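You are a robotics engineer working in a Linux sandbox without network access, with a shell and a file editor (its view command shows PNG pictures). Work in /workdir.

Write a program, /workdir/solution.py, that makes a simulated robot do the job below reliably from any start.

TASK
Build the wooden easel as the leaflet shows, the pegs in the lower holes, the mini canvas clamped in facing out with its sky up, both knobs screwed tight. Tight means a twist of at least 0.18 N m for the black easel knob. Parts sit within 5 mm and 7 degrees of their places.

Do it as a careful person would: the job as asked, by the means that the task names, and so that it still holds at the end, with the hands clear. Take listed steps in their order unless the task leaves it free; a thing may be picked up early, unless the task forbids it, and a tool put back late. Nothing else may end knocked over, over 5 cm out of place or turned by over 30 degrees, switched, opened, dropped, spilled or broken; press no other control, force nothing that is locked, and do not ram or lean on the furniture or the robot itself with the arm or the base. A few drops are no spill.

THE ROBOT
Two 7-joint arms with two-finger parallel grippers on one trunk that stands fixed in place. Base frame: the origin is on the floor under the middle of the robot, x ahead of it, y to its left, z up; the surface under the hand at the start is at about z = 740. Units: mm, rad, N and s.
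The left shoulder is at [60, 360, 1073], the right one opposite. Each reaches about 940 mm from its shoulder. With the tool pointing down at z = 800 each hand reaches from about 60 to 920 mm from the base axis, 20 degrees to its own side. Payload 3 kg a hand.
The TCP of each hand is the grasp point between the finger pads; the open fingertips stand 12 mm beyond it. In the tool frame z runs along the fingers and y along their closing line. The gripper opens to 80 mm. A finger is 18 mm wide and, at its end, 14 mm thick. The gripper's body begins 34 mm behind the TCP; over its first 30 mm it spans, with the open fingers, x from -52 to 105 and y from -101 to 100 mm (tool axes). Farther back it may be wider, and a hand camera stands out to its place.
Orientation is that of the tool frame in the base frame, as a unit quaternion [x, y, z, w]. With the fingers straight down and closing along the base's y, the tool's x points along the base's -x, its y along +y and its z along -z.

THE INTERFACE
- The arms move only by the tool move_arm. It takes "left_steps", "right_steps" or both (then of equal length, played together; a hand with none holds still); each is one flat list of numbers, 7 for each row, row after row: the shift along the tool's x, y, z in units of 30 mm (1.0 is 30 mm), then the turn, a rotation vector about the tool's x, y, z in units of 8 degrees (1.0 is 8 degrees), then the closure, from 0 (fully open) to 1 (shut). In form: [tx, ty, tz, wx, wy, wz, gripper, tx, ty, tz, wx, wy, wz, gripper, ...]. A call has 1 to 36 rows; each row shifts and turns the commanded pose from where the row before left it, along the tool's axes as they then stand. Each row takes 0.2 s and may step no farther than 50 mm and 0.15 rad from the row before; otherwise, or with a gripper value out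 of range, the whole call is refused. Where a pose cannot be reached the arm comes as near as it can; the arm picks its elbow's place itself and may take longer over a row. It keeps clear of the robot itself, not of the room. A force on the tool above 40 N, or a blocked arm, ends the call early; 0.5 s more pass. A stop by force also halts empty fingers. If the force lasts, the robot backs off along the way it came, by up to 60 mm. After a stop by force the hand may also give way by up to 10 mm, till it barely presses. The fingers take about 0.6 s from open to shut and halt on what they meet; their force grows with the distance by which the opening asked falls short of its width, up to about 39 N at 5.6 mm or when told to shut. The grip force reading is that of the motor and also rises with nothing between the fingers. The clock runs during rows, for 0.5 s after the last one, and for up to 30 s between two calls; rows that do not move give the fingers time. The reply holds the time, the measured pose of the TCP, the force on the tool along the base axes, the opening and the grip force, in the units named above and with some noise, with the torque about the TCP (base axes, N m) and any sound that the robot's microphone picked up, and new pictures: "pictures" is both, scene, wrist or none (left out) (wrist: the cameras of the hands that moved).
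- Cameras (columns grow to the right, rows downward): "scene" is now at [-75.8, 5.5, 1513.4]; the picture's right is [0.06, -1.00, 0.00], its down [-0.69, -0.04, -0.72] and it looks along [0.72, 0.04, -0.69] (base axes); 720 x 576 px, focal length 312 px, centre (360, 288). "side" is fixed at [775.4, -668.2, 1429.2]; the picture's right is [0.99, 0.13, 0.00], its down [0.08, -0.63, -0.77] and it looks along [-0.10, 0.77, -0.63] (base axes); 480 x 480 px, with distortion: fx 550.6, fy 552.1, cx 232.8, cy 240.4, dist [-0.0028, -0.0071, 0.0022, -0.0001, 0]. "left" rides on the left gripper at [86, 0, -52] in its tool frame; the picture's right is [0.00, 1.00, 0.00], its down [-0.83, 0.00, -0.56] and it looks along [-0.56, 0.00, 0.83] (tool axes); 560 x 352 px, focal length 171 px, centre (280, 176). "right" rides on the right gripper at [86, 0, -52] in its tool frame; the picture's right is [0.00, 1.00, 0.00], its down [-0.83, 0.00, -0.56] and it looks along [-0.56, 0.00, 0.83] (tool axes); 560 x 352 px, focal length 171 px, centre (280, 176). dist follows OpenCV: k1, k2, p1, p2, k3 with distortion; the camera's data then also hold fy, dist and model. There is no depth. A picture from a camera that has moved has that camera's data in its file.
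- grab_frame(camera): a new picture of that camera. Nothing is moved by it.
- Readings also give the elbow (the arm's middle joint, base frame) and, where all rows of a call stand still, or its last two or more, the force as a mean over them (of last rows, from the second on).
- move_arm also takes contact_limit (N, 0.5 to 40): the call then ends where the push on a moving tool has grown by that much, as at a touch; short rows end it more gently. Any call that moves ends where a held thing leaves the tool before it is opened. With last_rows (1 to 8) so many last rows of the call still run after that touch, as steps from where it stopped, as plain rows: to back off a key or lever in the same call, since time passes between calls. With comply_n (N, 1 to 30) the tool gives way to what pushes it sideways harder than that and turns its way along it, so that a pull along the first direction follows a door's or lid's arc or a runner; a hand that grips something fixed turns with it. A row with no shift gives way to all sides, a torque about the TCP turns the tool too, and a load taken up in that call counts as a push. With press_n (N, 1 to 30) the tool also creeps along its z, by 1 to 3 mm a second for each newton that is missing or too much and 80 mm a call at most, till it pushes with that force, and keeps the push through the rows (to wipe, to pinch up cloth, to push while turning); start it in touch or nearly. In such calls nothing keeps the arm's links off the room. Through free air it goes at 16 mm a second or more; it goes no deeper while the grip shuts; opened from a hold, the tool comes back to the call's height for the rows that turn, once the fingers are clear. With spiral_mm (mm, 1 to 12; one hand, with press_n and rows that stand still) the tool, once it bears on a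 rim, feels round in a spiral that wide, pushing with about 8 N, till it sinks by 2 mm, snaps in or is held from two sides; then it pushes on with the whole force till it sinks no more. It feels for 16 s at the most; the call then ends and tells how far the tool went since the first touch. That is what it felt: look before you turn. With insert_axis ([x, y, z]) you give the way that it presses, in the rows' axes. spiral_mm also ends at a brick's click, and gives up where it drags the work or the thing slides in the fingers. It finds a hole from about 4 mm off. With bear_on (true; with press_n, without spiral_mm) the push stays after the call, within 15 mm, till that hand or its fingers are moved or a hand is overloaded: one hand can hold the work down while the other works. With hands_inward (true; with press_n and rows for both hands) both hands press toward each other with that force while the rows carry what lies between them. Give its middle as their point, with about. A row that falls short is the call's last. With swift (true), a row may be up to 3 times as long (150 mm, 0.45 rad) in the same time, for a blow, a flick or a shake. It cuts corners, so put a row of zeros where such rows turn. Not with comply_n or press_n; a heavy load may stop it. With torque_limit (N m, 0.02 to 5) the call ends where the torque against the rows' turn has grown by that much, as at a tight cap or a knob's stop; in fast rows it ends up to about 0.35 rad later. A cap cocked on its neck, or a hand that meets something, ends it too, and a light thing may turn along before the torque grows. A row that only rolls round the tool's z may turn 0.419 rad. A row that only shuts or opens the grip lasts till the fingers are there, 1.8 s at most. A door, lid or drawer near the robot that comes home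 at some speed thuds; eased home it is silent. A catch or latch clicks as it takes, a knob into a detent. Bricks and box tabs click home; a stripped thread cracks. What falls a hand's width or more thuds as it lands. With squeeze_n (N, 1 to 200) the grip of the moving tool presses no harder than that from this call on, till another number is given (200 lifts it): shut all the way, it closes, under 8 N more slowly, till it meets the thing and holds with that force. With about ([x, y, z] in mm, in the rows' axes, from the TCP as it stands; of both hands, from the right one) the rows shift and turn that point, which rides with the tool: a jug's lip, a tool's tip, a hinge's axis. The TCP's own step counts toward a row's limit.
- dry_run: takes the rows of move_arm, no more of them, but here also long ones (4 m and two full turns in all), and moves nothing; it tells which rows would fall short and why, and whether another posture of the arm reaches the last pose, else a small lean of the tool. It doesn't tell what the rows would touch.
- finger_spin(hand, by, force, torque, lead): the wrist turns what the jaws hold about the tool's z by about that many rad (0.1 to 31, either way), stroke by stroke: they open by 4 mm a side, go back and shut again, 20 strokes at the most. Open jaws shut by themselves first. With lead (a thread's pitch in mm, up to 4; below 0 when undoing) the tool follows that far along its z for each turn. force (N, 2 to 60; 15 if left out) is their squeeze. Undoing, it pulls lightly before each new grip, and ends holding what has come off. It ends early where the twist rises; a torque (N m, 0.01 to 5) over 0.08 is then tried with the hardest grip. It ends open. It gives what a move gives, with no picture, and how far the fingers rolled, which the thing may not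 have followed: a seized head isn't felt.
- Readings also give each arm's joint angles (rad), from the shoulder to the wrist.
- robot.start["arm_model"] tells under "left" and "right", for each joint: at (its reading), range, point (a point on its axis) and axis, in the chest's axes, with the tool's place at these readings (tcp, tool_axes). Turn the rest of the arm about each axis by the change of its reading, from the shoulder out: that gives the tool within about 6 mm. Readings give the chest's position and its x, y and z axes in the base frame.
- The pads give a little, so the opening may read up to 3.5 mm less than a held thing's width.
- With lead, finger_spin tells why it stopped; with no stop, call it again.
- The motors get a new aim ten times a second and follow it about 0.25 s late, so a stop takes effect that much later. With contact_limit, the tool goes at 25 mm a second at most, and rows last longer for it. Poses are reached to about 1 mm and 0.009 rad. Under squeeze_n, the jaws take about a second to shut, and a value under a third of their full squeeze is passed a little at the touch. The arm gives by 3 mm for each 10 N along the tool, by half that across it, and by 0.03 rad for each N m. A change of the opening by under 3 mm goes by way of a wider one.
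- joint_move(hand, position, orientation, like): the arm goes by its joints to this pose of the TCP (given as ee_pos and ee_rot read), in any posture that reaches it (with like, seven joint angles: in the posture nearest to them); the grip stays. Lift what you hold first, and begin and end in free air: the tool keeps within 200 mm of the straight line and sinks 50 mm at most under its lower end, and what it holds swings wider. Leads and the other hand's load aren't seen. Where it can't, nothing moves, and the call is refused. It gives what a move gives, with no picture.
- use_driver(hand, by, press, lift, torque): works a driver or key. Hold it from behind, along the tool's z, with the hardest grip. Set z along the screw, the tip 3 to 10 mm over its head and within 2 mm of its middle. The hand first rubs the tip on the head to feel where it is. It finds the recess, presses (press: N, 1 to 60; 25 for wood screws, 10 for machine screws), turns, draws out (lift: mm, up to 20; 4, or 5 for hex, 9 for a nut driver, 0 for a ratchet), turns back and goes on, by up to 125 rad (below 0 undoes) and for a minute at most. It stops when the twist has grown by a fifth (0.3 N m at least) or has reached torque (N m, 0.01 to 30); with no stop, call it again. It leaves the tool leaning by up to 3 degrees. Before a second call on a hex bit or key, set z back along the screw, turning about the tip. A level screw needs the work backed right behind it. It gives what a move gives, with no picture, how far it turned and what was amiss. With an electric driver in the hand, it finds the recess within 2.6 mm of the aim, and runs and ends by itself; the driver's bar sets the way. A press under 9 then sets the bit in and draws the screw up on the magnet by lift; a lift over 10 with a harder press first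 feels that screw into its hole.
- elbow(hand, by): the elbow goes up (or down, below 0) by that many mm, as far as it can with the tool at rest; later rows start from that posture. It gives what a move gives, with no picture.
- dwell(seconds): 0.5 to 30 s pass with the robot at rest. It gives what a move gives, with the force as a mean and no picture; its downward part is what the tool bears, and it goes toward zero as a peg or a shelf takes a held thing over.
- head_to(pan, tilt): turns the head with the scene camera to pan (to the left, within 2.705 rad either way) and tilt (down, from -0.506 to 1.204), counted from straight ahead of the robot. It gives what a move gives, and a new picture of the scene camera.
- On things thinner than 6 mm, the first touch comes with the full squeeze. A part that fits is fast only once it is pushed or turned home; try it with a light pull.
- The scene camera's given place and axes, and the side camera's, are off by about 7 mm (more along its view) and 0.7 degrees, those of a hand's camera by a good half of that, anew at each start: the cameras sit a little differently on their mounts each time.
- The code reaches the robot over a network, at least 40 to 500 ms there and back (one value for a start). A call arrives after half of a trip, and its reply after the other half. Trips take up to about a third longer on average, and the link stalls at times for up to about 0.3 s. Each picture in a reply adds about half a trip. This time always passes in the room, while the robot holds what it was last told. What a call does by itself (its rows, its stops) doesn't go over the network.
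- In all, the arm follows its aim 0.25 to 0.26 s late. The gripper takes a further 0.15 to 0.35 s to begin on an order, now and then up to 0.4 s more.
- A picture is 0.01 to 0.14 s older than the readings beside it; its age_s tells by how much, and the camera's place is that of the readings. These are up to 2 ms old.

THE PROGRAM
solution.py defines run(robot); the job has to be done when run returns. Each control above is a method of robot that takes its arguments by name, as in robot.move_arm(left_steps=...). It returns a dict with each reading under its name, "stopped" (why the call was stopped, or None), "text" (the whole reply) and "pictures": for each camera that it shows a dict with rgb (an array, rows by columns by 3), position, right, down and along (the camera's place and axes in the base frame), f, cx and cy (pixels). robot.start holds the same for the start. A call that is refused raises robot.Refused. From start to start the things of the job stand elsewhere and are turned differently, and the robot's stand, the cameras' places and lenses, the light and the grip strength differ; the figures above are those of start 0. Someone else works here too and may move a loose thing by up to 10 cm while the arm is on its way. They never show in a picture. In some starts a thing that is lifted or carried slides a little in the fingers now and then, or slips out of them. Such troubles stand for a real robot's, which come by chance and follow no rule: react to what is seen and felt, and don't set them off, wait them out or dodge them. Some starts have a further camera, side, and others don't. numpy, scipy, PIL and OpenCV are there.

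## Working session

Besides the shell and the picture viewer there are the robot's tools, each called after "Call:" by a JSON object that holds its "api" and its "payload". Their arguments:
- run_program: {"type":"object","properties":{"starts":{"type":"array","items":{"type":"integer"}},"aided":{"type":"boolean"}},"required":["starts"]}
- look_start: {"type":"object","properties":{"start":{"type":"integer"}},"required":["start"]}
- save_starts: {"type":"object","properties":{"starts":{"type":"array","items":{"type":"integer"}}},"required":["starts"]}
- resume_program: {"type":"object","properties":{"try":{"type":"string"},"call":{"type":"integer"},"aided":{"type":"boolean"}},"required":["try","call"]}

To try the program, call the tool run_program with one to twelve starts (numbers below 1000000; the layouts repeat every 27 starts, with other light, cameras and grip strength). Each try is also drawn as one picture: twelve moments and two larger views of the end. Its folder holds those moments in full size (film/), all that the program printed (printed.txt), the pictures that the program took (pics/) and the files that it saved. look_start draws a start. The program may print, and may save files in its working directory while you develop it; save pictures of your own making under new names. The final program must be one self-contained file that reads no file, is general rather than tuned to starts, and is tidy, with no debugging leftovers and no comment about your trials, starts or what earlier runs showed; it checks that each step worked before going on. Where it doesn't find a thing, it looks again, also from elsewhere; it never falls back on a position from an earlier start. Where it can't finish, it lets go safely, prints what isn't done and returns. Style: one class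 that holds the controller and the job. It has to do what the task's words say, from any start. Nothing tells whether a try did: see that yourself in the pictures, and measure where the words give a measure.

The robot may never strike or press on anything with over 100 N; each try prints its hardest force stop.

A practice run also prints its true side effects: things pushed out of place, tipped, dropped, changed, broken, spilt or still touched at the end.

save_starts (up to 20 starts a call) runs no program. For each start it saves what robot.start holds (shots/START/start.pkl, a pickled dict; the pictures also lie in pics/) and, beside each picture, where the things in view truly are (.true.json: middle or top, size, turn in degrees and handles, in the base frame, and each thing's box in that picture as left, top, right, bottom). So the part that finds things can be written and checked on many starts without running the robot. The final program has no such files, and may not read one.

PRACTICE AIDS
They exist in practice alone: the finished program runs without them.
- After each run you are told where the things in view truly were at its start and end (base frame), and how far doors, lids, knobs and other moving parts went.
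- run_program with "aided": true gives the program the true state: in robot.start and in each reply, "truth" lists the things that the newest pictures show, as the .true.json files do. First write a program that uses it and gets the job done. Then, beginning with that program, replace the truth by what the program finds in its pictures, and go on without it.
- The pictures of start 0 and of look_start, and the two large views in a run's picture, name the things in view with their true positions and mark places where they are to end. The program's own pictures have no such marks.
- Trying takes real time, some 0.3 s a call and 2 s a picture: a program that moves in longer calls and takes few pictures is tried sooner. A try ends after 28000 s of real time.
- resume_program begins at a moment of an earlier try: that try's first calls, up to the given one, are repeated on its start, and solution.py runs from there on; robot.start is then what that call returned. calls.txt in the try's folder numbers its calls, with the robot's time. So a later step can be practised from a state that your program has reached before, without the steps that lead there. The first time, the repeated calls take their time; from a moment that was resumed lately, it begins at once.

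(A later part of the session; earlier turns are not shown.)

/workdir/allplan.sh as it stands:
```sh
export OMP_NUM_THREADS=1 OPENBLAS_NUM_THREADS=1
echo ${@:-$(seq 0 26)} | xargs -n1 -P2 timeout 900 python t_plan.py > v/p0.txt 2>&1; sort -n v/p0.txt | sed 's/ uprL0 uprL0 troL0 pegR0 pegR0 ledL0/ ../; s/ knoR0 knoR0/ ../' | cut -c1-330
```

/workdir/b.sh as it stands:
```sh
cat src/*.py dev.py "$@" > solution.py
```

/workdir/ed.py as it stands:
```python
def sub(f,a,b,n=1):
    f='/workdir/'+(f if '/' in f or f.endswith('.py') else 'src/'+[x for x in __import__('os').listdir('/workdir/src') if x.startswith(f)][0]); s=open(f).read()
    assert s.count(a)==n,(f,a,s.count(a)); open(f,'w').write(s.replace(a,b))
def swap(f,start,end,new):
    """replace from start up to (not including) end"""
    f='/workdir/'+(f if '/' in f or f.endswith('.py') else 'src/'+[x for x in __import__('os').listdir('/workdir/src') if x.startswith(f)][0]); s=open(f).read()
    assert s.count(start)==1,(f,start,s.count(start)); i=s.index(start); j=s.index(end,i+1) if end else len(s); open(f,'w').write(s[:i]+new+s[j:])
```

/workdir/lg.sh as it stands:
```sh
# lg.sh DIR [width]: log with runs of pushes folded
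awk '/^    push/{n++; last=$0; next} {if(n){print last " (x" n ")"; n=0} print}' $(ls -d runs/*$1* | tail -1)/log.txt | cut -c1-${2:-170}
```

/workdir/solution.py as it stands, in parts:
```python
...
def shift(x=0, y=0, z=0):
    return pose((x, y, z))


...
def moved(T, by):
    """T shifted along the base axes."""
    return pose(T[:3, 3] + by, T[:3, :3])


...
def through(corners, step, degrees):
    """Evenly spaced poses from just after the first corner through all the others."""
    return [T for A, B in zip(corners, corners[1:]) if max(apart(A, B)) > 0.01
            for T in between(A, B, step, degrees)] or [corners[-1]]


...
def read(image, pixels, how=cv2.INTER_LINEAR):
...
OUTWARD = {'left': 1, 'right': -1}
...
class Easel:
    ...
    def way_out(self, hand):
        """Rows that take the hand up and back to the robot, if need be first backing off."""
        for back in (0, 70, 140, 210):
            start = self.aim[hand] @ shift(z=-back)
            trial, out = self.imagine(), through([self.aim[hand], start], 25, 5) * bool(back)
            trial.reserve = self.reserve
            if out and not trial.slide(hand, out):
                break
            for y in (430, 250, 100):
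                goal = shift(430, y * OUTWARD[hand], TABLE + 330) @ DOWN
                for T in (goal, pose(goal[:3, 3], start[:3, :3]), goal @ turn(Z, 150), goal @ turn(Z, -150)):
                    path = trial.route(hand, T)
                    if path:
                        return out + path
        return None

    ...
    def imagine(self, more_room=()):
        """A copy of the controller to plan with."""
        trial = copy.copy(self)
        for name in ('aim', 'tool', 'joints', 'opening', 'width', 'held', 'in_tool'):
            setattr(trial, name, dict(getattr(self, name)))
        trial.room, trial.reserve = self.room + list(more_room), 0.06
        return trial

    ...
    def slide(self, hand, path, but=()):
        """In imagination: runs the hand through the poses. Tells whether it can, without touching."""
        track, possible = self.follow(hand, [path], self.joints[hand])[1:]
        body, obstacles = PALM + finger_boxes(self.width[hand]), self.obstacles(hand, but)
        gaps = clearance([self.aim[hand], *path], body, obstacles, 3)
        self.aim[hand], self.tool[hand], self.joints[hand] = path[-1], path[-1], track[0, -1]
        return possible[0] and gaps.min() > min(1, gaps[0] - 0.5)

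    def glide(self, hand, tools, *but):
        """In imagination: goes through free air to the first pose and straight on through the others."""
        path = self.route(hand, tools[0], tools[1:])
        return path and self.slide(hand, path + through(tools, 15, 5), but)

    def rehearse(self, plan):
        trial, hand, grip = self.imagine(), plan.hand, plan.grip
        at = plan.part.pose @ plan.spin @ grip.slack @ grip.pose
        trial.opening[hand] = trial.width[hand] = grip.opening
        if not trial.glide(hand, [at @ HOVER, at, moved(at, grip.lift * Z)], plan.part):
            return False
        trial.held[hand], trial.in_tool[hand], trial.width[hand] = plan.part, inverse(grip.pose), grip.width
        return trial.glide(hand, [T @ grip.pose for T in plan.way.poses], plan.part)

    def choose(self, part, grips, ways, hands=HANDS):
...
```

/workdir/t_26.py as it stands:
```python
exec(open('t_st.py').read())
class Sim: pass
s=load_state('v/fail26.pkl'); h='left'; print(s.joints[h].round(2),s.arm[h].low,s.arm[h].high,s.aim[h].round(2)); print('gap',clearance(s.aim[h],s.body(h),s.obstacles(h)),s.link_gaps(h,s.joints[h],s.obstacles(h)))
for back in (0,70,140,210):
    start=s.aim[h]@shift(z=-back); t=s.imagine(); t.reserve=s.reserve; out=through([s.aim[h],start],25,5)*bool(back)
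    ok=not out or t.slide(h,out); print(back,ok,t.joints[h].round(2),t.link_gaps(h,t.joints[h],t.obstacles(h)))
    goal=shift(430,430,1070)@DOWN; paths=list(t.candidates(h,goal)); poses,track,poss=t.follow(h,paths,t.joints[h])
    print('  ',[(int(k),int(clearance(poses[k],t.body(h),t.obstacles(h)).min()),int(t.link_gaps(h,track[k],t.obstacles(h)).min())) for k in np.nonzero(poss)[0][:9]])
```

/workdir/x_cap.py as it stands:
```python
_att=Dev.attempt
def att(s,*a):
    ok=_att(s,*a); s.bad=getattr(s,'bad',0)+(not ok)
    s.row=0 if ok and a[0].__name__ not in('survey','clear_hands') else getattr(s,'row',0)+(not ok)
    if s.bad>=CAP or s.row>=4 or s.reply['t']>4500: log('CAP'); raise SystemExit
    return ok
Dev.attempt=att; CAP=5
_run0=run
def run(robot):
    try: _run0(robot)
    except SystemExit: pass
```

```bash
cd /workdir; export OMP_NUM_THREADS=1 OPENBLAS_NUM_THREADS=1; cat > e_8.py <<'EOF'
from ed import *
sub('m_',"""        return trial.glide(hand, [T @ grip.pose for T in plan.way.poses], plan.part)
""","""        tools = [T @ grip.pose for T in plan.way.poses]
        if grip.mode == 'press' and len(tools) > 1:     # the hand has to get away again
            tools.append(moved(tools[-1], 15 * Z) @ shift(z=-70))
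        return trial.glide(hand, tools, plan.part)
""")
EOF
python e_8.py; timeout 300 sh allplan.sh 26 22 17 2; sh b.sh x_log.py x_cap.py; python -c "import ast;ast.parse(open('solution.py').read())"
```

```text
2 ok cpu 56 t 815 short 0 room 0.05 uprL0>660,580,0 pegR15>600,200,180 uprLp0>590,-42,87 uprL0>660,520,-77 basL20>610,-40,-89 uprL0 uprL0 troL0 pegR0 pegL0 ledL0 canR0 claL0 croL53 ..
17 ok cpu 70 t 898 short 0 room 0.03 uprL10>720,600,100 pegR0>720,-300,0 uprLp0>615,194,92 uprL0>720,660,0 basL20>650,40,-89 .. canR67 claL0 croLp50>810,471,-102 croL0 knoR0 knoL55>660,240,45 knoL0
22 ok cpu 80 t 877 short 0 room 0.11 uprL0>660,660,0 uprL0>600,660,0 pegL0>570,-220,0 basL20>610,10,-90 pegL40>600,220,-45 uprL0 uprL0 troL0 pegL0 pegL0 ledL0 canR0 claL0 croLp80>832,358,-65 croL0 knoR0 knoL70>600,220,-135 knoL0
26 FAIL the left hand cannot get clear @attempt>fit_part>draw_near>relocate>rest cpu 46 t 509 short 0 room 0.18 uprL0>660,580,-82 uprL10>660,520,0 pegR0>690,-420,-90 basL35>610,-10,-89 pegR40>660,-360,45 .. canR0 claL0 croLp35>799,173,-88
```

```bash
cd /workdir; export OMP_NUM_THREADS=1 OPENBLAS_NUM_THREADS=1; sed -i "s/h='left'; print/h='left'; s.aim[h]=s.tool[h]=moved(s.aim[h],(30,0,-70)); s.joints[h]=solve(s.arm[h],s.aim[h],s.joints[h])[0][0]; print/" t_26.py; python t_26.py
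```

```text
[ 0.5  0.8 -0.3  1.8 -0.6 -0.   1. ] [-2.9 -1.7 -2.9  0.1 -2.9 -0.6 -3.6] [2.9 1.7 2.9 3.  2.9 3.1 2.1] [[ -0.8  -0.    0.6 759.4]
 [ -0.    1.    0.  171.6]
 [ -0.6  -0.   -0.8 827.8]
 [  0.    0.    0.    1. ]]
gap [20.1] [37.8]
0 True [ 0.5  0.8 -0.3  1.8 -0.6 -0.   1. ] [37.8]
   [(0, 2, 45), (1, 0, 46), (2, 3, 45), (3, 0, 46), (4, 3, 45), (5, -1, 46), (6, 3, 45), (7, -2, 47), (8, 4, 45)]
70 False [ 0.6  0.6 -0.4  2.  -0.7  0.   1. ] [42.3]
   [(0, -6, 52), (1, -9, 53), (2, -6, 53), (3, -8, 54), (4, -6, 53), (5, -8, 55), (6, -6, 53), (7, -8, 55), (8, -6, 53)]
140 False [ 0.6  0.4 -0.4  2.2 -0.7  0.1  1. ] [62.9]
   [(0, -3, 81), (1, -2, 84), (2, -2, 82), (3, -1, 86), (4, -3, 82), (5, -1, 86), (6, -2, 82), (7, -1, 87), (8, -3, 82)]
210 False [ 0.7  0.1 -0.4  2.3 -0.8  0.2  1. ] [109.6]
   [(0, 40, 127), (1, 40, 134), (2, 40, 130), (3, 40, 138), (4, 40, 143), (5, 40, 139), (6, 40, 143), (7, 40, 137), (8, 40, 142)]
```

```bash
cd /workdir; export OMP_NUM_THREADS=1 OPENBLAS_NUM_THREADS=1; cat > e_9.py <<'EOF'
from ed import *
sub('m_','''        """Rows that take the hand up and back to the robot, if need be first backing off."""
        for back in (0, 70, 140, 210):
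            start = self.aim[hand] @ shift(z=-back)
            trial, out = self.imagine(), through([self.aim[hand], start], 25, 5) * bool(back)
            trial.reserve = self.reserve
            if out and not trial.slide(hand, out):
                break
''','''        """Rows that take the hand up and back to the robot, if need be first backing off or stepping aside."""
        starts = [self.aim[hand] @ shift(z=-back) for back in (0, 70, 140, 210)]
        starts += [moved(self.aim[hand], by) for by in (80 * OUTWARD[hand] * Y, -80 * X, 80 * X)]
        for i, start in enumerate(starts):
            trial, out = self.imagine(), through([self.aim[hand], start], 25, 5) * bool(i)
            trial.reserve = self.reserve
            if out and not trial.slide(hand, out):
                continue
''')
sub('m_',"""        if grip.mode == 'press' and len(tools) > 1:     # the hand has to get away again
            tools.append(moved(tools[-1], 15 * Z) @ shift(z=-70))
        return trial.glide(hand, tools, plan.part)
""","""        if grip.mode != 'press' or len(tools) == 1:
            return trial.glide(hand, tools, plan.part)
        slides = trial.glide(hand, tools + [moved(tools[-1], 15 * Z) @ shift(z=-70)], plan.part)
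        trial.held[hand] = None
        return slides and trial.way_out(hand)
""")
EOF
python e_9.py; timeout 300 sh allplan.sh 26 22 17 2; sh b.sh x_log.py x_cap.py; python -c "import ast;ast.parse(open('solution.py').read())"
```

```text
2 ok cpu 60 t 815 short 0 room 0.05 uprL0>660,580,0 pegR15>600,200,180 uprLp0>590,-42,87 uprL0>660,520,-77 basL20>610,-40,-89 uprL0 uprL0 troL0 pegR0 pegL0 ledL0 canR0 claL0 croL53 ..
17 ok cpu 65 t 898 short 0 room 0.03 uprL10>720,600,100 pegR0>720,-300,0 uprLp0>615,194,92 uprL0>720,660,0 basL20>650,40,-89 .. canR67 claL0 croLp50>810,471,-102 croL0 knoR0 knoL55>660,240,45 knoL0
22 ok cpu 73 t 877 short 0 room 0.11 uprL0>660,660,0 uprL0>600,660,0 pegL0>570,-220,0 basL20>610,10,-90 pegL40>600,220,-45 uprL0 uprL0 troL0 pegL0 pegL0 ledL0 canR0 claL0 croLp80>832,358,-65 croL0 knoR0 knoL70>600,220,-135 knoL0
26 ok cpu 68 t 837 short 0 room 0.06 uprL0>660,580,-82 uprL10>660,520,0 pegR0>690,-420,-90 basL35>610,-10,-89 pegR40>660,-360,45 .. canR0 claL0 croLp35>799,173,-88 croL18 ..
```

Call:
{"api": "run_program", "payload": {"starts": [200,201,202,203,204,205,206,207,208,209,210,211], "aided": false}}

```text
start 200: the program ran to its end; ended at 1830 s after 698 calls; force stops 0; side effects: none; picture: runs/042_start200/film.png
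truly, at the start (base frame, mm): easel base middle [755.0, 33.0, 770.0], turned 90.0 degrees; easel upright middle [541.0, 56.0, 748.0], turned 92.0 degrees; ledge peg middle [649.0, -367.0, 764.0], turned -11.0 degrees; easel upright middle [594.0, 14.0, 748.0], turned 97.0 degrees; ledge peg middle [774.0, -192.0, 764.0], turned -20.0 degrees; brush trough middle [587.0, 328.0, 747.0], turned -88.0 degrees; canvas ledge middle [681.0, 320.0, 751.0], turned 93.0 degrees; dark canvas clamp middle [796.0, 295.0, 751.0], turned -88.0 degrees; crown rail middle [883.0, 313.0, 746.0], turned -78.0 degrees; mini canvas middle [754.0, -307.0, 815.0], turned -92.0 degrees; black easel knob middle [598.0, -254.0, 782.0], turned -118.0 degrees; black easel knob middle [575.0, -297.0, 782.0], turned -118.0 degrees; fittings block middle [608.0, -237.0, 760.0], turned -118.0 degrees; slotted canvas block middle [754.0, -307.0, 757.0], turned -92.0 degrees; black canvas cradle middle [632.0, -517.0, 748.0], turned -90.0 degrees
truly, at the end (base frame, mm): easel base middle [609.0, -9.0, 770.0], turned -90.0 degrees; easel upright middle [638.0, -69.0, 895.0], turned -90.0 degrees; ledge peg middle [622.0, 51.0, 829.0], turned 116.0 degrees; easel upright middle [639.0, 50.0, 895.0], turned -91.0 degrees; ledge peg middle [622.0, -68.0, 828.0], turned -66.0 degrees; brush trough middle [607.0, -9.0, 806.0], turned -90.0 degrees; canvas ledge middle [621.0, -9.0, 847.0], turned -90.0 degrees; dark canvas clamp middle [644.0, -9.0, 981.0], turned -90.0 degrees; crown rail middle [658.0, -9.0, 1005.0], turned 90.0 degrees; mini canvas middle [625.0, -10.0, 915.0], turned -90.0 degrees; black easel knob middle [660.0, -69.0, 1021.0], turned 95.0 degrees; black easel knob middle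 [660.0, 50.0, 1021.0], turned -47.0 degrees; black canvas cradle middle [632.0, -517.0, 748.0], turned -90.0 degrees; fittings block middle [607.0, -236.0, 760.0], turned -118.0 degrees; black canvas cradle middle [632.0, -587.0, 748.0], turned -90.0 degrees
Trouble: the ledge slipped out of the fingers
The easel is built.

start 201: the program ran to its end; ended at 1531 s after 637 calls; force stops 0; side effects: none; picture: runs/042_start201/film.png
truly, at the start (base frame, mm): easel base middle [747.0, -2.0, 770.0], turned -97.0 degrees; easel upright middle [589.0, -17.0, 748.0], turned 89.0 degrees; ledge peg middle [734.0, -423.0, 764.0], turned 47.0 degrees; easel upright middle [628.0, 0.0, 748.0], turned 90.0 degrees; ledge peg middle [556.0, -461.0, 764.0], turned -54.0 degrees; brush trough middle [567.0, 271.0, 747.0], turned -89.0 degrees; canvas ledge middle [684.0, 314.0, 751.0], turned -95.0 degrees; dark canvas clamp middle [781.0, 330.0, 751.0], turned -97.0 degrees; crown rail middle [898.0, 240.0, 746.0], turned -124.0 degrees; mini canvas middle [744.0, -246.0, 815.0], turned -115.0 degrees; black easel knob middle [613.0, -290.0, 782.0], turned -106.0 degrees; black easel knob middle [600.0, -336.0, 782.0], turned -106.0 degrees; fittings block middle [619.0, -271.0, 760.0], turned -106.0 degrees; slotted canvas block middle [744.0, -246.0, 757.0], turned -115.0 degrees; black canvas cradle middle [632.0, -517.0, 748.0], turned -90.0 degrees
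truly, at the end (base frame, mm): easel base middle [609.0, -9.0, 770.0], turned -90.0 degrees; easel upright middle [638.0, 51.0, 895.0], turned -92.0 degrees; ledge peg middle [622.0, -68.0, 828.0], turned -83.0 degrees; easel upright middle [637.0, -68.0, 895.0], turned -90.0 degrees; ledge peg middle [622.0, 51.0, 829.0], turned -99.0 degrees; brush trough middle [607.0, -9.0, 806.0], turned -90.0 degrees; canvas ledge middle [620.0, -9.0, 847.0], turned -90.0 degrees; dark canvas clamp middle [642.0, -9.0, 981.0], turned -90.0 degrees; crown rail middle [657.0, -9.0, 1006.0], turned 90.0 degrees; mini canvas middle [624.0, -9.0, 915.0], turned -90.0 degrees; black easel knob middle [658.0, 51.0, 1021.0], turned 103.0 degrees; black easel knob middle [658.0, -68.0, 1021.0], turned -163.0 degrees; black canvas cradle middle [632.0, -517.0, 748.0], turned -90.0 degrees; fittings block middle [619.0, -271.0, 760.0], turned -106.0 degrees; black canvas cradle middle [632.0, -587.0, 748.0], turned -90.0 degrees
The easel is built.

start 202: the program ran to its end; ended at 2029 s after 968 calls; force stops 0; side effects: none; picture: runs/042_start202/film.png
truly, at the start (base frame, mm): easel base middle [773.0, -38.0, 770.0], turned 91.0 degrees; easel upright middle [543.0, 10.0, 748.0], turned 86.0 degrees; ledge peg middle [707.0, -208.0, 764.0], turned 70.0 degrees; easel upright middle [630.0, -10.0, 748.0], turned 94.0 degrees; ledge peg middle [900.0, -312.0, 764.0], turned 25.0 degrees; brush trough middle [583.0, 332.0, 747.0], turned -98.0 degrees; canvas ledge middle [699.0, 274.0, 751.0], turned -86.0 degrees; dark canvas clamp middle [791.0, 208.0, 751.0], turned -90.0 degrees; crown rail middle [867.0, 379.0, 746.0], turned -144.0 degrees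; mini canvas middle [800.0, -275.0, 815.0], turned -90.0 degrees; black easel knob middle [610.0, -330.0, 782.0], turned -85.0 degrees; black easel knob middle [614.0, -377.0, 782.0], turned -85.0 degrees; fittings block middle [608.0, -310.0, 760.0], turned -85.0 degrees; slotted canvas block middle [800.0, -275.0, 757.0], turned -90.0 degrees; black canvas cradle middle [632.0, -517.0, 748.0], turned -90.0 degrees; black canvas cradle middle [632.0, -587.0, 748.0], turned -90.0 degrees
truly, at the end (base frame, mm): easel base middle [609.0, -9.0, 770.0], turned -91.0 degrees; easel upright middle [639.0, 50.0, 895.0], turned -91.0 degrees; ledge peg middle [622.0, -69.0, 828.0], turned -92.0 degrees; easel upright middle [638.0, -69.0, 895.0], turned -91.0 degrees; ledge peg middle [622.0, 51.0, 829.0], turned 80.0 degrees; brush trough middle [606.0, -9.0, 806.0], turned -91.0 degrees; canvas ledge middle [621.0, -9.0, 847.0], turned -90.0 degrees; dark canvas clamp middle [644.0, -10.0, 981.0], turned -91.0 degrees; crown rail middle [658.0, -10.0, 1005.0], turned 89.0 degrees; mini canvas middle [625.0, -7.0, 915.0], turned -91.0 degrees; black easel knob middle [660.0, 50.0, 1021.0], turned 131.0 degrees; black easel knob middle [659.0, -69.0, 1021.0], turned -104.0 degrees; fittings block middle [608.0, -310.0, 760.0], turned -85.0 degrees; black canvas cradle middle [632.0, -517.0, 748.0], turned -90.0 degrees; black canvas cradle middle [632.0, -587.0, 748.0], turned -90.0 degrees
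Trouble: the clamp slipped out of the fingers
The easel is built.

start 203: the program ran to its end; ended at 1856 s after 849 calls; force stops 0; side effects: none; picture: runs/042_start203/film.png
truly, at the start (base frame, mm): easel base middle [755.0, 12.0, 770.0], turned -88.0 degrees; easel upright middle [542.0, -37.0, 748.0], turned 92.0 degrees; ledge peg middle [665.0, -316.0, 764.0], turned -31.0 degrees; easel upright middle [614.0, -6.0, 748.0], turned 101.0 degrees; ledge peg middle [902.0, -288.0, 764.0], turned 152.0 degrees; brush trough middle [589.0, 285.0, 747.0], turned -98.0 degrees; canvas ledge middle [691.0, 264.0, 751.0], turned -95.0 degrees; dark canvas clamp middle [778.0, 270.0, 751.0], turned -90.0 degrees; crown rail middle [916.0, 301.0, 746.0], turned -21.0 degrees; mini canvas middle [783.0, -240.0, 815.0], turned -82.0 degrees; black easel knob middle [607.0, -295.0, 782.0], turned -83.0 degrees; black easel knob middle [613.0, -343.0, 782.0], turned -83.0 degrees; fittings block middle [605.0, -275.0, 760.0], turned -83.0 degrees; slotted canvas block middle [783.0, -240.0, 757.0], turned -82.0 degrees; black canvas cradle middle [632.0, -517.0, 748.0], turned -90.0 degrees; black canvas cradle middle [632.0, -587.0, 748.0], turned -90.0 degrees
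truly, at the end (base frame, mm): easel base middle [615.0, -8.0, 770.0], turned -90.0 degrees; easel upright middle [645.0, -68.0, 895.0], turned -90.0 degrees; ledge peg middle [628.0, -68.0, 829.0], turned -91.0 degrees; easel upright middle [644.0, 52.0, 895.0], turned -91.0 degrees; ledge peg middle [628.0, 52.0, 829.0], turned 91.0 degrees; brush trough middle [613.0, -8.0, 806.0], turned -90.0 degrees; canvas ledge middle [627.0, -8.0, 847.0], turned -90.0 degrees; dark canvas clamp middle [650.0, -8.0, 981.0], turned -90.0 degrees; crown rail middle [664.0, -7.0, 1005.0], turned -90.0 degrees; mini canvas middle [631.0, -7.0, 915.0], turned -90.0 degrees; black easel knob middle [666.0, -67.0, 1021.0], turned -112.0 degrees; black easel knob middle [666.0, 52.0, 1021.0], turned 129.0 degrees; black canvas cradle middle [632.0, -517.0, 748.0], turned -90.0 degrees; fittings block middle [605.0, -275.0, 760.0], turned -83.0 degrees; black canvas cradle middle [632.0, -587.0, 748.0], turned -90.0 degrees
Trouble: the fingers did not close on the base
Trouble: the canvas slipped out of the fingers
Trouble: the peg slipped out of the fingers
The easel is built.

start 204: the program ran to its end; ended at 1566 s after 735 calls; force stops 0; side effects: none; picture: runs/042_start204/film.png
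truly, at the start (base frame, mm): easel base middle [781.0, -9.0, 770.0], turned -88.0 degrees; easel upright middle [555.0, 28.0, 748.0], turned 82.0 degrees; ledge peg middle [588.0, -162.0, 764.0], turned 164.0 degrees; easel upright middle [664.0, -33.0, 748.0], turned 92.0 degrees; ledge peg middle [748.0, -217.0, 764.0], turned -85.0 degrees; brush trough middle [588.0, 281.0, 747.0], turned 81.0 degrees; canvas ledge middle [694.0, 309.0, 751.0], turned -96.0 degrees; dark canvas clamp middle [800.0, 295.0, 751.0], turned -76.0 degrees; crown rail middle [919.0, 298.0, 746.0], turned -96.0 degrees; mini canvas middle [846.0, -233.0, 815.0], turned -68.0 degrees; black easel knob middle [665.0, -294.0, 782.0], turned -60.0 degrees; black easel knob middle [689.0, -336.0, 782.0], turned -60.0 degrees; fittings block middle [655.0, -277.0, 760.0], turned -60.0 degrees
truly, at the end (base frame, mm): easel base middle [610.0, -12.0, 770.0], turned -91.0 degrees; easel upright middle [637.0, -72.0, 895.0], turned -91.0 degrees; ledge peg middle [624.0, 48.0, 828.0], turned -65.0 degrees; easel upright middle [640.0, 47.0, 895.0], turned -93.0 degrees; ledge peg middle [621.0, -72.0, 829.0], turned 89.0 degrees; brush trough middle [607.0, -12.0, 806.0], turned -92.0 degrees; canvas ledge middle [621.0, -12.0, 847.0], turned -91.0 degrees; dark canvas clamp middle [644.0, -13.0, 981.0], turned -91.0 degrees; crown rail middle [658.0, -12.0, 1005.0], turned 89.0 degrees; mini canvas middle [625.0, -13.0, 915.0], turned -91.0 degrees; black easel knob middle [658.0, -73.0, 1021.0], turned -119.0 degrees; black easel knob middle [661.0, 47.0, 1021.0], turned 147.0 degrees; black canvas cradle middle [632.0, -517.0, 748.0], turned -90.0 degrees; fittings block middle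 [655.0, -277.0, 760.0], turned -60.0 degrees; black canvas cradle middle [632.0, -587.0, 748.0], turned -90.0 degrees
Trouble: the crown slipped out of the fingers
The easel is built.

start 205: the program ran to its end; ended at 2201 s after 1217 calls; force stops 0; side effects: none; picture: runs/042_start205/film.png
truly, at the start (base frame, mm): easel base middle [757.0, -29.0, 770.0], turned 89.0 degrees; easel upright middle [560.0, 22.0, 748.0], turned 98.0 degrees; ledge peg middle [686.0, -342.0, 764.0], turned -57.0 degrees; easel upright middle [647.0, 17.0, 748.0], turned 92.0 degrees; ledge peg middle [632.0, -410.0, 764.0], turned 19.0 degrees; brush trough middle [585.0, 274.0, 747.0], turned -79.0 degrees; canvas ledge middle [689.0, 309.0, 751.0], turned -86.0 degrees; dark canvas clamp middle [792.0, 281.0, 751.0], turned -70.0 degrees; crown rail middle [909.0, 352.0, 746.0], turned -115.0 degrees; mini canvas middle [772.0, -312.0, 815.0], turned -77.0 degrees; black easel knob middle [615.0, -309.0, 782.0], turned -88.0 degrees; black easel knob middle [617.0, -357.0, 782.0], turned -88.0 degrees; fittings block middle [614.0, -289.0, 760.0], turned -88.0 degrees; slotted canvas block middle [772.0, -312.0, 757.0], turned -77.0 degrees
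truly, at the end (base frame, mm): easel base middle [611.0, -11.0, 770.0], turned -89.0 degrees; easel upright middle [640.0, -70.0, 895.0], turned -89.0 degrees; ledge peg middle [622.0, -70.0, 829.0], turned 93.0 degrees; easel upright middle [637.0, 49.0, 895.0], turned -91.0 degrees; ledge peg middle [622.0, 50.0, 829.0], turned -88.0 degrees; brush trough middle [608.0, -11.0, 806.0], turned -89.0 degrees; canvas ledge middle [622.0, -11.0, 847.0], turned -89.0 degrees; dark canvas clamp middle [643.0, -10.0, 981.0], turned -89.0 degrees; crown rail middle [657.0, -10.0, 1006.0], turned 91.0 degrees; mini canvas middle [625.0, -12.0, 915.0], turned -89.0 degrees; black easel knob middle [658.0, 50.0, 1022.0], turned 128.0 degrees; black easel knob middle [660.0, -69.0, 1022.0], turned 69.0 degrees; fittings block middle [614.0, -289.0, 760.0], turned -88.0 degrees; black canvas cradle middle [632.0, -517.0, 748.0], turned -90.0 degrees; black canvas cradle middle [632.0, -587.0, 748.0], turned -90.0 degrees
Trouble: the upright slipped out of the fingers
The easel is built.

start 206: the program ran to its end; ended at 941 s after 507 calls; force stops 0; side effects: none; picture: runs/042_start206/film.png
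truly, at the start (base frame, mm): easel base middle [840.0, 165.0, 770.0], turned -4.0 degrees; easel upright middle [631.0, 154.0, 748.0], turned 93.0 degrees; ledge peg middle [769.0, -220.0, 764.0], turned -69.0 degrees; easel upright middle [685.0, 111.0, 748.0], turned 87.0 degrees; ledge peg middle [699.0, -56.0, 764.0], turned -39.0 degrees; brush trough middle [640.0, 439.0, 747.0], turned -85.0 degrees; canvas ledge middle [740.0, 375.0, 751.0], turned -90.0 degrees; dark canvas clamp middle [816.0, 352.0, 751.0], turned -87.0 degrees; crown rail middle [940.0, 396.0, 746.0], turned -102.0 degrees; mini canvas middle [892.0, -176.0, 815.0], turned -96.0 degrees; black easel knob middle [627.0, -222.0, 782.0], turned -104.0 degrees; black easel knob middle [615.0, -269.0, 782.0], turned -104.0 degrees; fittings block middle [632.0, -203.0, 760.0], turned -104.0 degrees; slotted canvas block middle [892.0, -176.0, 757.0], turned -96.0 degrees; black canvas cradle middle [682.0, -417.0, 748.0], turned -90.0 degrees
truly, at the end (base frame, mm): easel base middle [650.0, 28.0, 770.0], turned -90.0 degrees; easel upright middle [678.0, 88.0, 895.0], turned -90.0 degrees; ledge peg middle [663.0, 88.0, 828.0], turned 92.0 degrees; easel upright middle [679.0, -32.0, 895.0], turned -90.0 degrees; ledge peg middle [663.0, -32.0, 828.0], turned 98.0 degrees; brush trough middle [647.0, 28.0, 806.0], turned -90.0 degrees; canvas ledge middle [661.0, 29.0, 847.0], turned -90.0 degrees; dark canvas clamp middle [816.0, 352.0, 751.0], turned -87.0 degrees; crown rail middle [940.0, 396.0, 746.0], turned -102.0 degrees; mini canvas middle [825.0, -284.0, 768.0], turned -87.0 degrees; black easel knob middle [627.0, -222.0, 782.0], turned -104.0 degrees; black easel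 knob middle [615.0, -269.0, 782.0], turned -104.0 degrees; black canvas cradle middle [682.0, -417.0, 748.0], turned -90.0 degrees; black canvas cradle middle [682.0, -487.0, 748.0], turned -90.0 degrees; long molding middle [645.0, -643.0, 757.0], turned -90.0 degrees; fittings block middle [632.0, -203.0, 760.0], turned -104.0 degrees
Trouble: the canvas slipped out of the fingers
Trouble: no hand gets at the canvas
Trouble: no hand gets at the canvas
Trouble: no hand gets at the canvas

start 207: the program ran to its end; ended at 1522 s after 688 calls; force stops 0; side effects: none; picture: runs/042_start207/film.png
truly, at the start (base frame, mm): easel base middle [779.0, -52.0, 770.0], turned -177.0 degrees; easel upright middle [548.0, -23.0, 748.0], turned 92.0 degrees; ledge peg middle [761.0, -189.0, 764.0], turned -56.0 degrees; easel upright middle [613.0, -10.0, 748.0], turned 90.0 degrees; ledge peg middle [678.0, -269.0, 764.0], turned 98.0 degrees; brush trough middle [578.0, 248.0, 747.0], turned -87.0 degrees; canvas ledge middle [684.0, 303.0, 751.0], turned -101.0 degrees; dark canvas clamp middle [777.0, 241.0, 751.0], turned 91.0 degrees; crown rail middle [882.0, 359.0, 746.0], turned 90.0 degrees; mini canvas middle [873.0, -294.0, 815.0], turned -111.0 degrees; black easel knob middle [597.0, -282.0, 782.0], turned -64.0 degrees; black easel knob middle [618.0, -325.0, 782.0], turned -64.0 degrees; fittings block middle [589.0, -264.0, 760.0], turned -64.0 degrees; slotted canvas block middle [873.0, -294.0, 757.0], turned -111.0 degrees; black canvas cradle middle [632.0, -517.0, 748.0], turned -90.0 degrees; black canvas cradle middle [632.0, -587.0, 748.0], turned -90.0 degrees
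truly, at the end (base frame, mm): easel base middle [610.0, -10.0, 770.0], turned -90.0 degrees; easel upright middle [639.0, -70.0, 895.0], turned -90.0 degrees; ledge peg middle [623.0, -69.0, 829.0], turned 93.0 degrees; easel upright middle [639.0, 50.0, 895.0], turned -90.0 degrees; ledge peg middle [623.0, 50.0, 829.0], turned -90.0 degrees; brush trough middle [608.0, -10.0, 806.0], turned -90.0 degrees; canvas ledge middle [622.0, -10.0, 847.0], turned -90.0 degrees; dark canvas clamp middle [645.0, -10.0, 981.0], turned -90.0 degrees; crown rail middle [659.0, -10.0, 1005.0], turned -90.0 degrees; mini canvas middle [626.0, -11.0, 915.0], turned -90.0 degrees; black easel knob middle [661.0, 50.0, 1021.0], turned -3.0 degrees; black easel knob middle [661.0, -70.0, 1021.0], turned 30.0 degrees; fittings block middle [589.0, -263.0, 760.0], turned -64.0 degrees; black canvas cradle middle [632.0, -517.0, 748.0], turned -90.0 degrees; black canvas cradle middle [632.0, -587.0, 748.0], turned -90.0 degrees
The easel is built.

start 208: the program ran to its end; ended at 1396 s after 647 calls; force stops 0; side effects: none; picture: runs/042_start208/film.png
truly, at the start (base frame, mm): easel base middle [785.0, -8.0, 770.0], turned 119.0 degrees; easel upright middle [564.0, -16.0, 748.0], turned 82.0 degrees; ledge peg middle [586.0, -205.0, 764.0], turned -152.0 degrees; easel upright middle [623.0, 6.0, 748.0], turned 94.0 degrees; ledge peg middle [822.0, -189.0, 764.0], turned -125.0 degrees; brush trough middle [577.0, 296.0, 747.0], turned -92.0 degrees; canvas ledge middle [697.0, 305.0, 751.0], turned -87.0 degrees; dark canvas clamp middle [775.0, 258.0, 751.0], turned -90.0 degrees; crown rail middle [903.0, 372.0, 746.0], turned 68.0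 degrees; mini canvas middle [761.0, -290.0, 815.0], turned -73.0 degrees; black easel knob middle [633.0, -353.0, 782.0], turned -107.0 degrees; black easel knob middle [619.0, -399.0, 782.0], turned -107.0 degrees; fittings block middle [639.0, -334.0, 760.0], turned -107.0 degrees; slotted canvas block middle [761.0, -290.0, 757.0], turned -73.0 degrees; black canvas cradle middle [632.0, -517.0, 748.0], turned -90.0 degrees
truly, at the end (base frame, mm): easel base middle [609.0, -13.0, 770.0], turned -90.0 degrees; easel upright middle [638.0, 46.0, 895.0], turned -91.0 degrees; ledge peg middle [622.0, -73.0, 828.0], turned -83.0 degrees; easel upright middle [638.0, -73.0, 895.0], turned -91.0 degrees; ledge peg middle [622.0, 47.0, 829.0], turned -96.0 degrees; brush trough middle [607.0, -13.0, 806.0], turned -90.0 degrees; canvas ledge middle [620.0, -13.0, 847.0], turned -90.0 degrees; dark canvas clamp middle [644.0, -13.0, 981.0], turned -90.0 degrees; crown rail middle [658.0, -13.0, 1005.0], turned -90.0 degrees; mini canvas middle [625.0, -14.0, 915.0], turned -90.0 degrees; black easel knob middle [660.0, 46.0, 1021.0], turned -76.0 degrees; black easel knob middle [659.0, -73.0, 1021.0], turned 77.0 degrees; fittings block middle [638.0, -334.0, 760.0], turned -107.0 degrees; black canvas cradle middle [632.0, -517.0, 748.0], turned -90.0 degrees; black canvas cradle middle [632.0, -587.0, 748.0], turned -90.0 degrees
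The easel is built.

start 209: the program ran to its end; ended at 2043 s after 1105 calls; force stops 0; side effects: none; picture: runs/042_start209/film.png
truly, at the start (base frame, mm): easel base middle [753.0, 22.0, 770.0], turned -94.0 degrees; easel upright middle [560.0, -46.0, 748.0], turned 93.0 degrees; ledge peg middle [743.0, -139.0, 764.0], turned 129.0 degrees; easel upright middle [623.0, 4.0, 748.0], turned 90.0 degrees; ledge peg middle [853.0, -159.0, 764.0], turned 39.0 degrees; brush trough middle [587.0, 278.0, 747.0], turned -96.0 degrees; canvas ledge middle [684.0, 305.0, 751.0], turned -91.0 degrees; dark canvas clamp middle [788.0, 339.0, 751.0], turned 85.0 degrees; crown rail middle [861.0, 268.0, 746.0], turned -90.0 degrees; mini canvas middle [796.0, -286.0, 815.0], turned -67.0 degrees; black easel knob middle [623.0, -293.0, 782.0], turned -126.0 degrees; black easel knob middle [595.0, -332.0, 782.0], turned -126.0 degrees; fittings block middle [635.0, -277.0, 760.0], turned -126.0 degrees; slotted canvas block middle [796.0, -286.0, 757.0], turned -67.0 degrees; black canvas cradle middle [632.0, -517.0, 748.0], turned -90.0 degrees; black canvas cradle middle [632.0, -587.0, 748.0], turned -90.0 degrees
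truly, at the end (base frame, mm): easel base middle [611.0, -12.0, 770.0], turned -89.0 degrees; easel upright middle [640.0, -71.0, 895.0], turned -89.0 degrees; ledge peg middle [624.0, -72.0, 828.0], turned -93.0 degrees; easel upright middle [638.0, 48.0, 895.0], turned -91.0 degrees; ledge peg middle [623.0, 48.0, 829.0], turned -98.0 degrees; brush trough middle [609.0, -12.0, 806.0], turned -89.0 degrees; canvas ledge middle [622.0, -12.0, 847.0], turned -89.0 degrees; dark canvas clamp middle [643.0, -12.0, 981.0], turned -89.0 degrees; crown rail middle [657.0, -12.0, 1006.0], turned 91.0 degrees; mini canvas middle [626.0, -13.0, 915.0], turned -89.0 degrees; black easel knob middle [658.0, 48.0, 1022.0], turned -96.0 degrees; black easel knob middle [660.0, -71.0, 1022.0], turned 86.0 degrees; black canvas cradle middle [632.0, -517.0, 748.0], turned -90.0 degrees; fittings block middle [635.0, -277.0, 760.0], turned -127.0 degrees; black canvas cradle middle [632.0, -587.0, 748.0], turned -90.0 degrees
Trouble: the peg does not go in
The easel is built.

start 210: the program ran to its end; ended at 1364 s after 622 calls; force stops 0; side effects: none; picture: runs/042_start210/film.png
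truly, at the start (base frame, mm): easel base middle [777.0, 26.0, 770.0], turned -114.0 degrees; easel upright middle [565.0, 56.0, 748.0], turned 93.0 degrees; ledge peg middle [650.0, -396.0, 764.0], turned -111.0 degrees; easel upright middle [617.0, 32.0, 748.0], turned 95.0 degrees; ledge peg middle [591.0, -173.0, 764.0], turned 174.0 degrees; brush trough middle [589.0, 370.0, 747.0], turned -82.0 degrees; canvas ledge middle [695.0, 358.0, 751.0], turned -91.0 degrees; dark canvas clamp middle [787.0, 312.0, 751.0], turned -83.0 degrees; crown rail middle [862.0, 333.0, 746.0], turned -90.0 degrees; mini canvas middle [810.0, -237.0, 815.0], turned -67.0 degrees; black easel knob middle [654.0, -257.0, 782.0], turned -94.0 degrees; black easel knob middle [650.0, -305.0, 782.0], turned -94.0 degrees; fittings block middle [655.0, -237.0, 760.0], turned -94.0 degrees; black canvas cradle middle [632.0, -467.0, 748.0], turned -90.0 degrees; slotted canvas block middle [810.0, -237.0, 757.0], turned -67.0 degrees; black canvas cradle middle [632.0, -537.0, 748.0], turned -90.0 degrees
truly, at the end (base frame, mm): easel base middle [610.0, -9.0, 770.0], turned -90.0 degrees; easel upright middle [639.0, -69.0, 895.0], turned -90.0 degrees; ledge peg middle [624.0, 51.0, 829.0], turned -63.0 degrees; easel upright middle [640.0, 51.0, 895.0], turned -90.0 degrees; ledge peg middle [623.0, -69.0, 829.0], turned -86.0 degrees; brush trough middle [607.0, -9.0, 806.0], turned -91.0 degrees; canvas ledge middle [622.0, -9.0, 847.0], turned -90.0 degrees; dark canvas clamp middle [646.0, -9.0, 981.0], turned -90.0 degrees; crown rail middle [660.0, -9.0, 1005.0], turned 90.0 degrees; mini canvas middle [626.0, -8.0, 915.0], turned -90.0 degrees; black easel knob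 middle [662.0, -69.0, 1021.0], turned -93.0 degrees; black easel knob middle [663.0, 51.0, 1021.0], turned -31.0 degrees; black canvas cradle middle [632.0, -467.0, 748.0], turned -90.0 degrees; black canvas cradle middle [632.0, -537.0, 748.0], turned -90.0 degrees; fittings block middle [656.0, -238.0, 760.0], turned -94.0 degrees; long molding middle [595.0, -693.0, 757.0], turned -90.0 degrees
The easel is built.

start 211: the program ran to its end; ended at 1033 s after 530 calls; force stops 0; side effects: none; picture: runs/042_start211/film.png
truly, at the start (base frame, mm): easel base middle [757.0, 77.0, 770.0], turned -101.0 degrees; easel upright middle [577.0, 115.0, 748.0], turned 99.0 degrees; ledge peg middle [898.0, 83.0, 764.0], turned 54.0 degrees; easel upright middle [628.0, 100.0, 748.0], turned 90.0 degrees; ledge peg middle [665.0, -91.0, 764.0], turned -52.0 degrees; brush trough middle [606.0, 381.0, 747.0], turned -89.0 degrees; canvas ledge middle [695.0, 369.0, 751.0], turned -90.0 degrees; dark canvas clamp middle [799.0, 333.0, 751.0], turned 89.0 degrees; crown rail middle [919.0, 308.0, 746.0], turned -65.0 degrees; mini canvas middle [775.0, -204.0, 815.0], turned -69.0 degrees; black easel knob middle [653.0, -250.0, 782.0], turned -91.0 degrees; black easel knob middle [652.0, -298.0, 782.0], turned -91.0 degrees; fittings block middle [653.0, -230.0, 760.0], turned -91.0 degrees; slotted canvas block middle [775.0, -204.0, 757.0], turned -69.0 degrees; black canvas cradle middle [632.0, -417.0, 748.0], turned -90.0 degrees; black canvas cradle middle [632.0, -487.0, 748.0], turned -90.0 degrees
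truly, at the end (base frame, mm): easel base middle [609.0, 12.0, 770.0], turned -90.0 degrees; easel upright middle [639.0, 74.0, 895.0], turned -90.0 degrees; ledge peg middle [623.0, -47.0, 829.0], turned -93.0 degrees; easel upright middle [639.0, -46.0, 895.0], turned -90.0 degrees; ledge peg middle [623.0, 72.0, 829.0], turned 95.0 degrees; brush trough middle [607.0, 13.0, 806.0], turned -90.0 degrees; canvas ledge middle [699.0, 303.0, 752.0], turned -91.0 degrees; dark canvas clamp middle [799.0, 333.0, 751.0], turned 89.0 degrees; crown rail middle [919.0, 308.0, 746.0], turned -65.0 degrees; mini canvas middle [775.0, -204.0, 815.0], turned -69.0 degrees; black easel knob middle [653.0, -250.0, 782.0], turned -91.0 degrees; black easel knob middle [652.0, -298.0, 782.0], turned -91.0 degrees; black canvas cradle middle [632.0, -417.0, 748.0], turned -90.0 degrees; black canvas cradle middle [632.0, -487.0, 748.0], turned -90.0 degrees; long molding middle [595.0, -643.0, 757.0], turned -90.0 degrees; fittings block middle [653.0, -230.0, 760.0], turned -91.0 degrees
Trouble: the upright is not where it was
Trouble: the upright is not where it was
Trouble: the upright is not where it was
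Trouble: the upright is not where it was
Trouble: the ledge is not where it was
```

```bash
cd /workdir; sh lg.sh 042_start211 190 | grep -v "^   [a-z]* [0-9.]* " | grep -B3 -A2 TROUBLE | cut -c1-190; echo; for s in 200 201 202 203 204 205 207 208 209 210; do echo "$s $(awk '/^TAKE/{if(k)printf "%s:%d ",k,n; k=substr($4,1,3); n=0} /^    push/{n++} END{printf "%s:%d",k,n}' runs/042_start$s/log.txt | sed 's/[a-z]*:[0-4] //g')  $(tail -1 runs/042_start$s/log.txt)"; done
```

```text
TAKE c44 t68 upright left firm0 >660,660,0
  confirm v13 m0.85 d0.9,0.1 ?
  confirm v14 m0.35 d- NONE
TROUBLE c54 the upright is not where it was @ set_base>clear_site><genexpr>>put_aside>relocate>take>take>confirm>confirm
  inspect v26 m7.7,0.8,0.8 base d0.0,0.0 ? upright d0.2,-0.0,-3.5 ? lean -3.0,1.2
survey c101 t189 cpu6 views12 room173 1.1,1.1,10.5|0.2,0.3,-0.0 1.9,-2.5,3.2|-0.3,-0.1,0.3
TAKE c101 t189 upright left firm15 >660,660,0
  confirm v27 m0.93 d1.5,0.1 ?
  confirm v28 m0.35 d- NONE
TROUBLE c109 the upright is not where it was @ set_base>clear_site><genexpr>>put_aside>relocate>take>take>confirm>confirm
  inspect v40 m8.3,1.4,1.4 base d0.1,0.0 ? upright d-0.1,0.0,-3.8 ? lean 2.2,0.3
survey c156 t285 cpu13 views12 room170 1.1,1.1,10.5|0.2,0.3,-0.0 1.9,-2.5,3.2|-0.3,-0.1,0.3
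--
TAKE c258 t546 upright left firm0 
  confirm v54 m0.91 d0.9,0.1 ?
  confirm v55 m0.34 d- NONE
TROUBLE c269 the upright is not where it was @ fit_part>take>take>confirm>confirm
  inspect v67 m8.4,1.5,1.5 base d0.0,0.0 ? upright d-0.0,-0.3,-4.1 ? lean -0.1,4.6
survey c315 t640 cpu13 views12 room180 1.1,1.1,10.5|0.2,0.3,-0.0 1.9,-2.5,3.2|-0.3,-0.1,0.3
TAKE c315 t640 upright left firm15 
  confirm v68 m0.90 d0.9,0.0 ?
  confirm v69 m0.36 d- NONE
TROUBLE c323 the upright is not where it was @ fit_part>take>take>confirm>confirm
  inspect v81 m7.7,1.5,1.5 base d0.1,0.0 ? upright d-0.2,0.1,0.4 ? lean 4.7,-1.3
survey c370 t741 cpu5 views12 room169 1.1,1.1,10.5|0.2,0.3,-0.0 1.9,-2.5,3.2|-0.3,-0.1,0.3
--
  inspect v109 m8.0,8.7,8.0,9.1,6.4 base d0.5,0.1 ? peg d-0.3,0.2,0.7 ? lean -2.3,0.6 -2.8,0.2
TAKE c528 t1026 ledge left firm0 
  confirm v110 m0.29 d- NONE
TROUBLE c531 the ledge is not where it was @ fit_part>take>take>confirm>confirm
CAP

200 kno:1  END t1829 cpu113 11
201 peg:7 kno:1  END t1530 cpu109 11
202 peg:50 kno:1  END t2029 cpu109 11
203 peg:7 kno:1  END t1856 cpu148 11
204 peg:7 kno:1  END t1566 cpu125 11
205 peg:49 kno:32  END t2201 cpu135 11
207 peg:7 kno:1  END t1522 cpu113 11
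208 kno:3  END t1396 cpu100 11
209 peg:55 kno:1  END t2043 cpu142 11
210 kno:1  END t1364 cpu95 11
```

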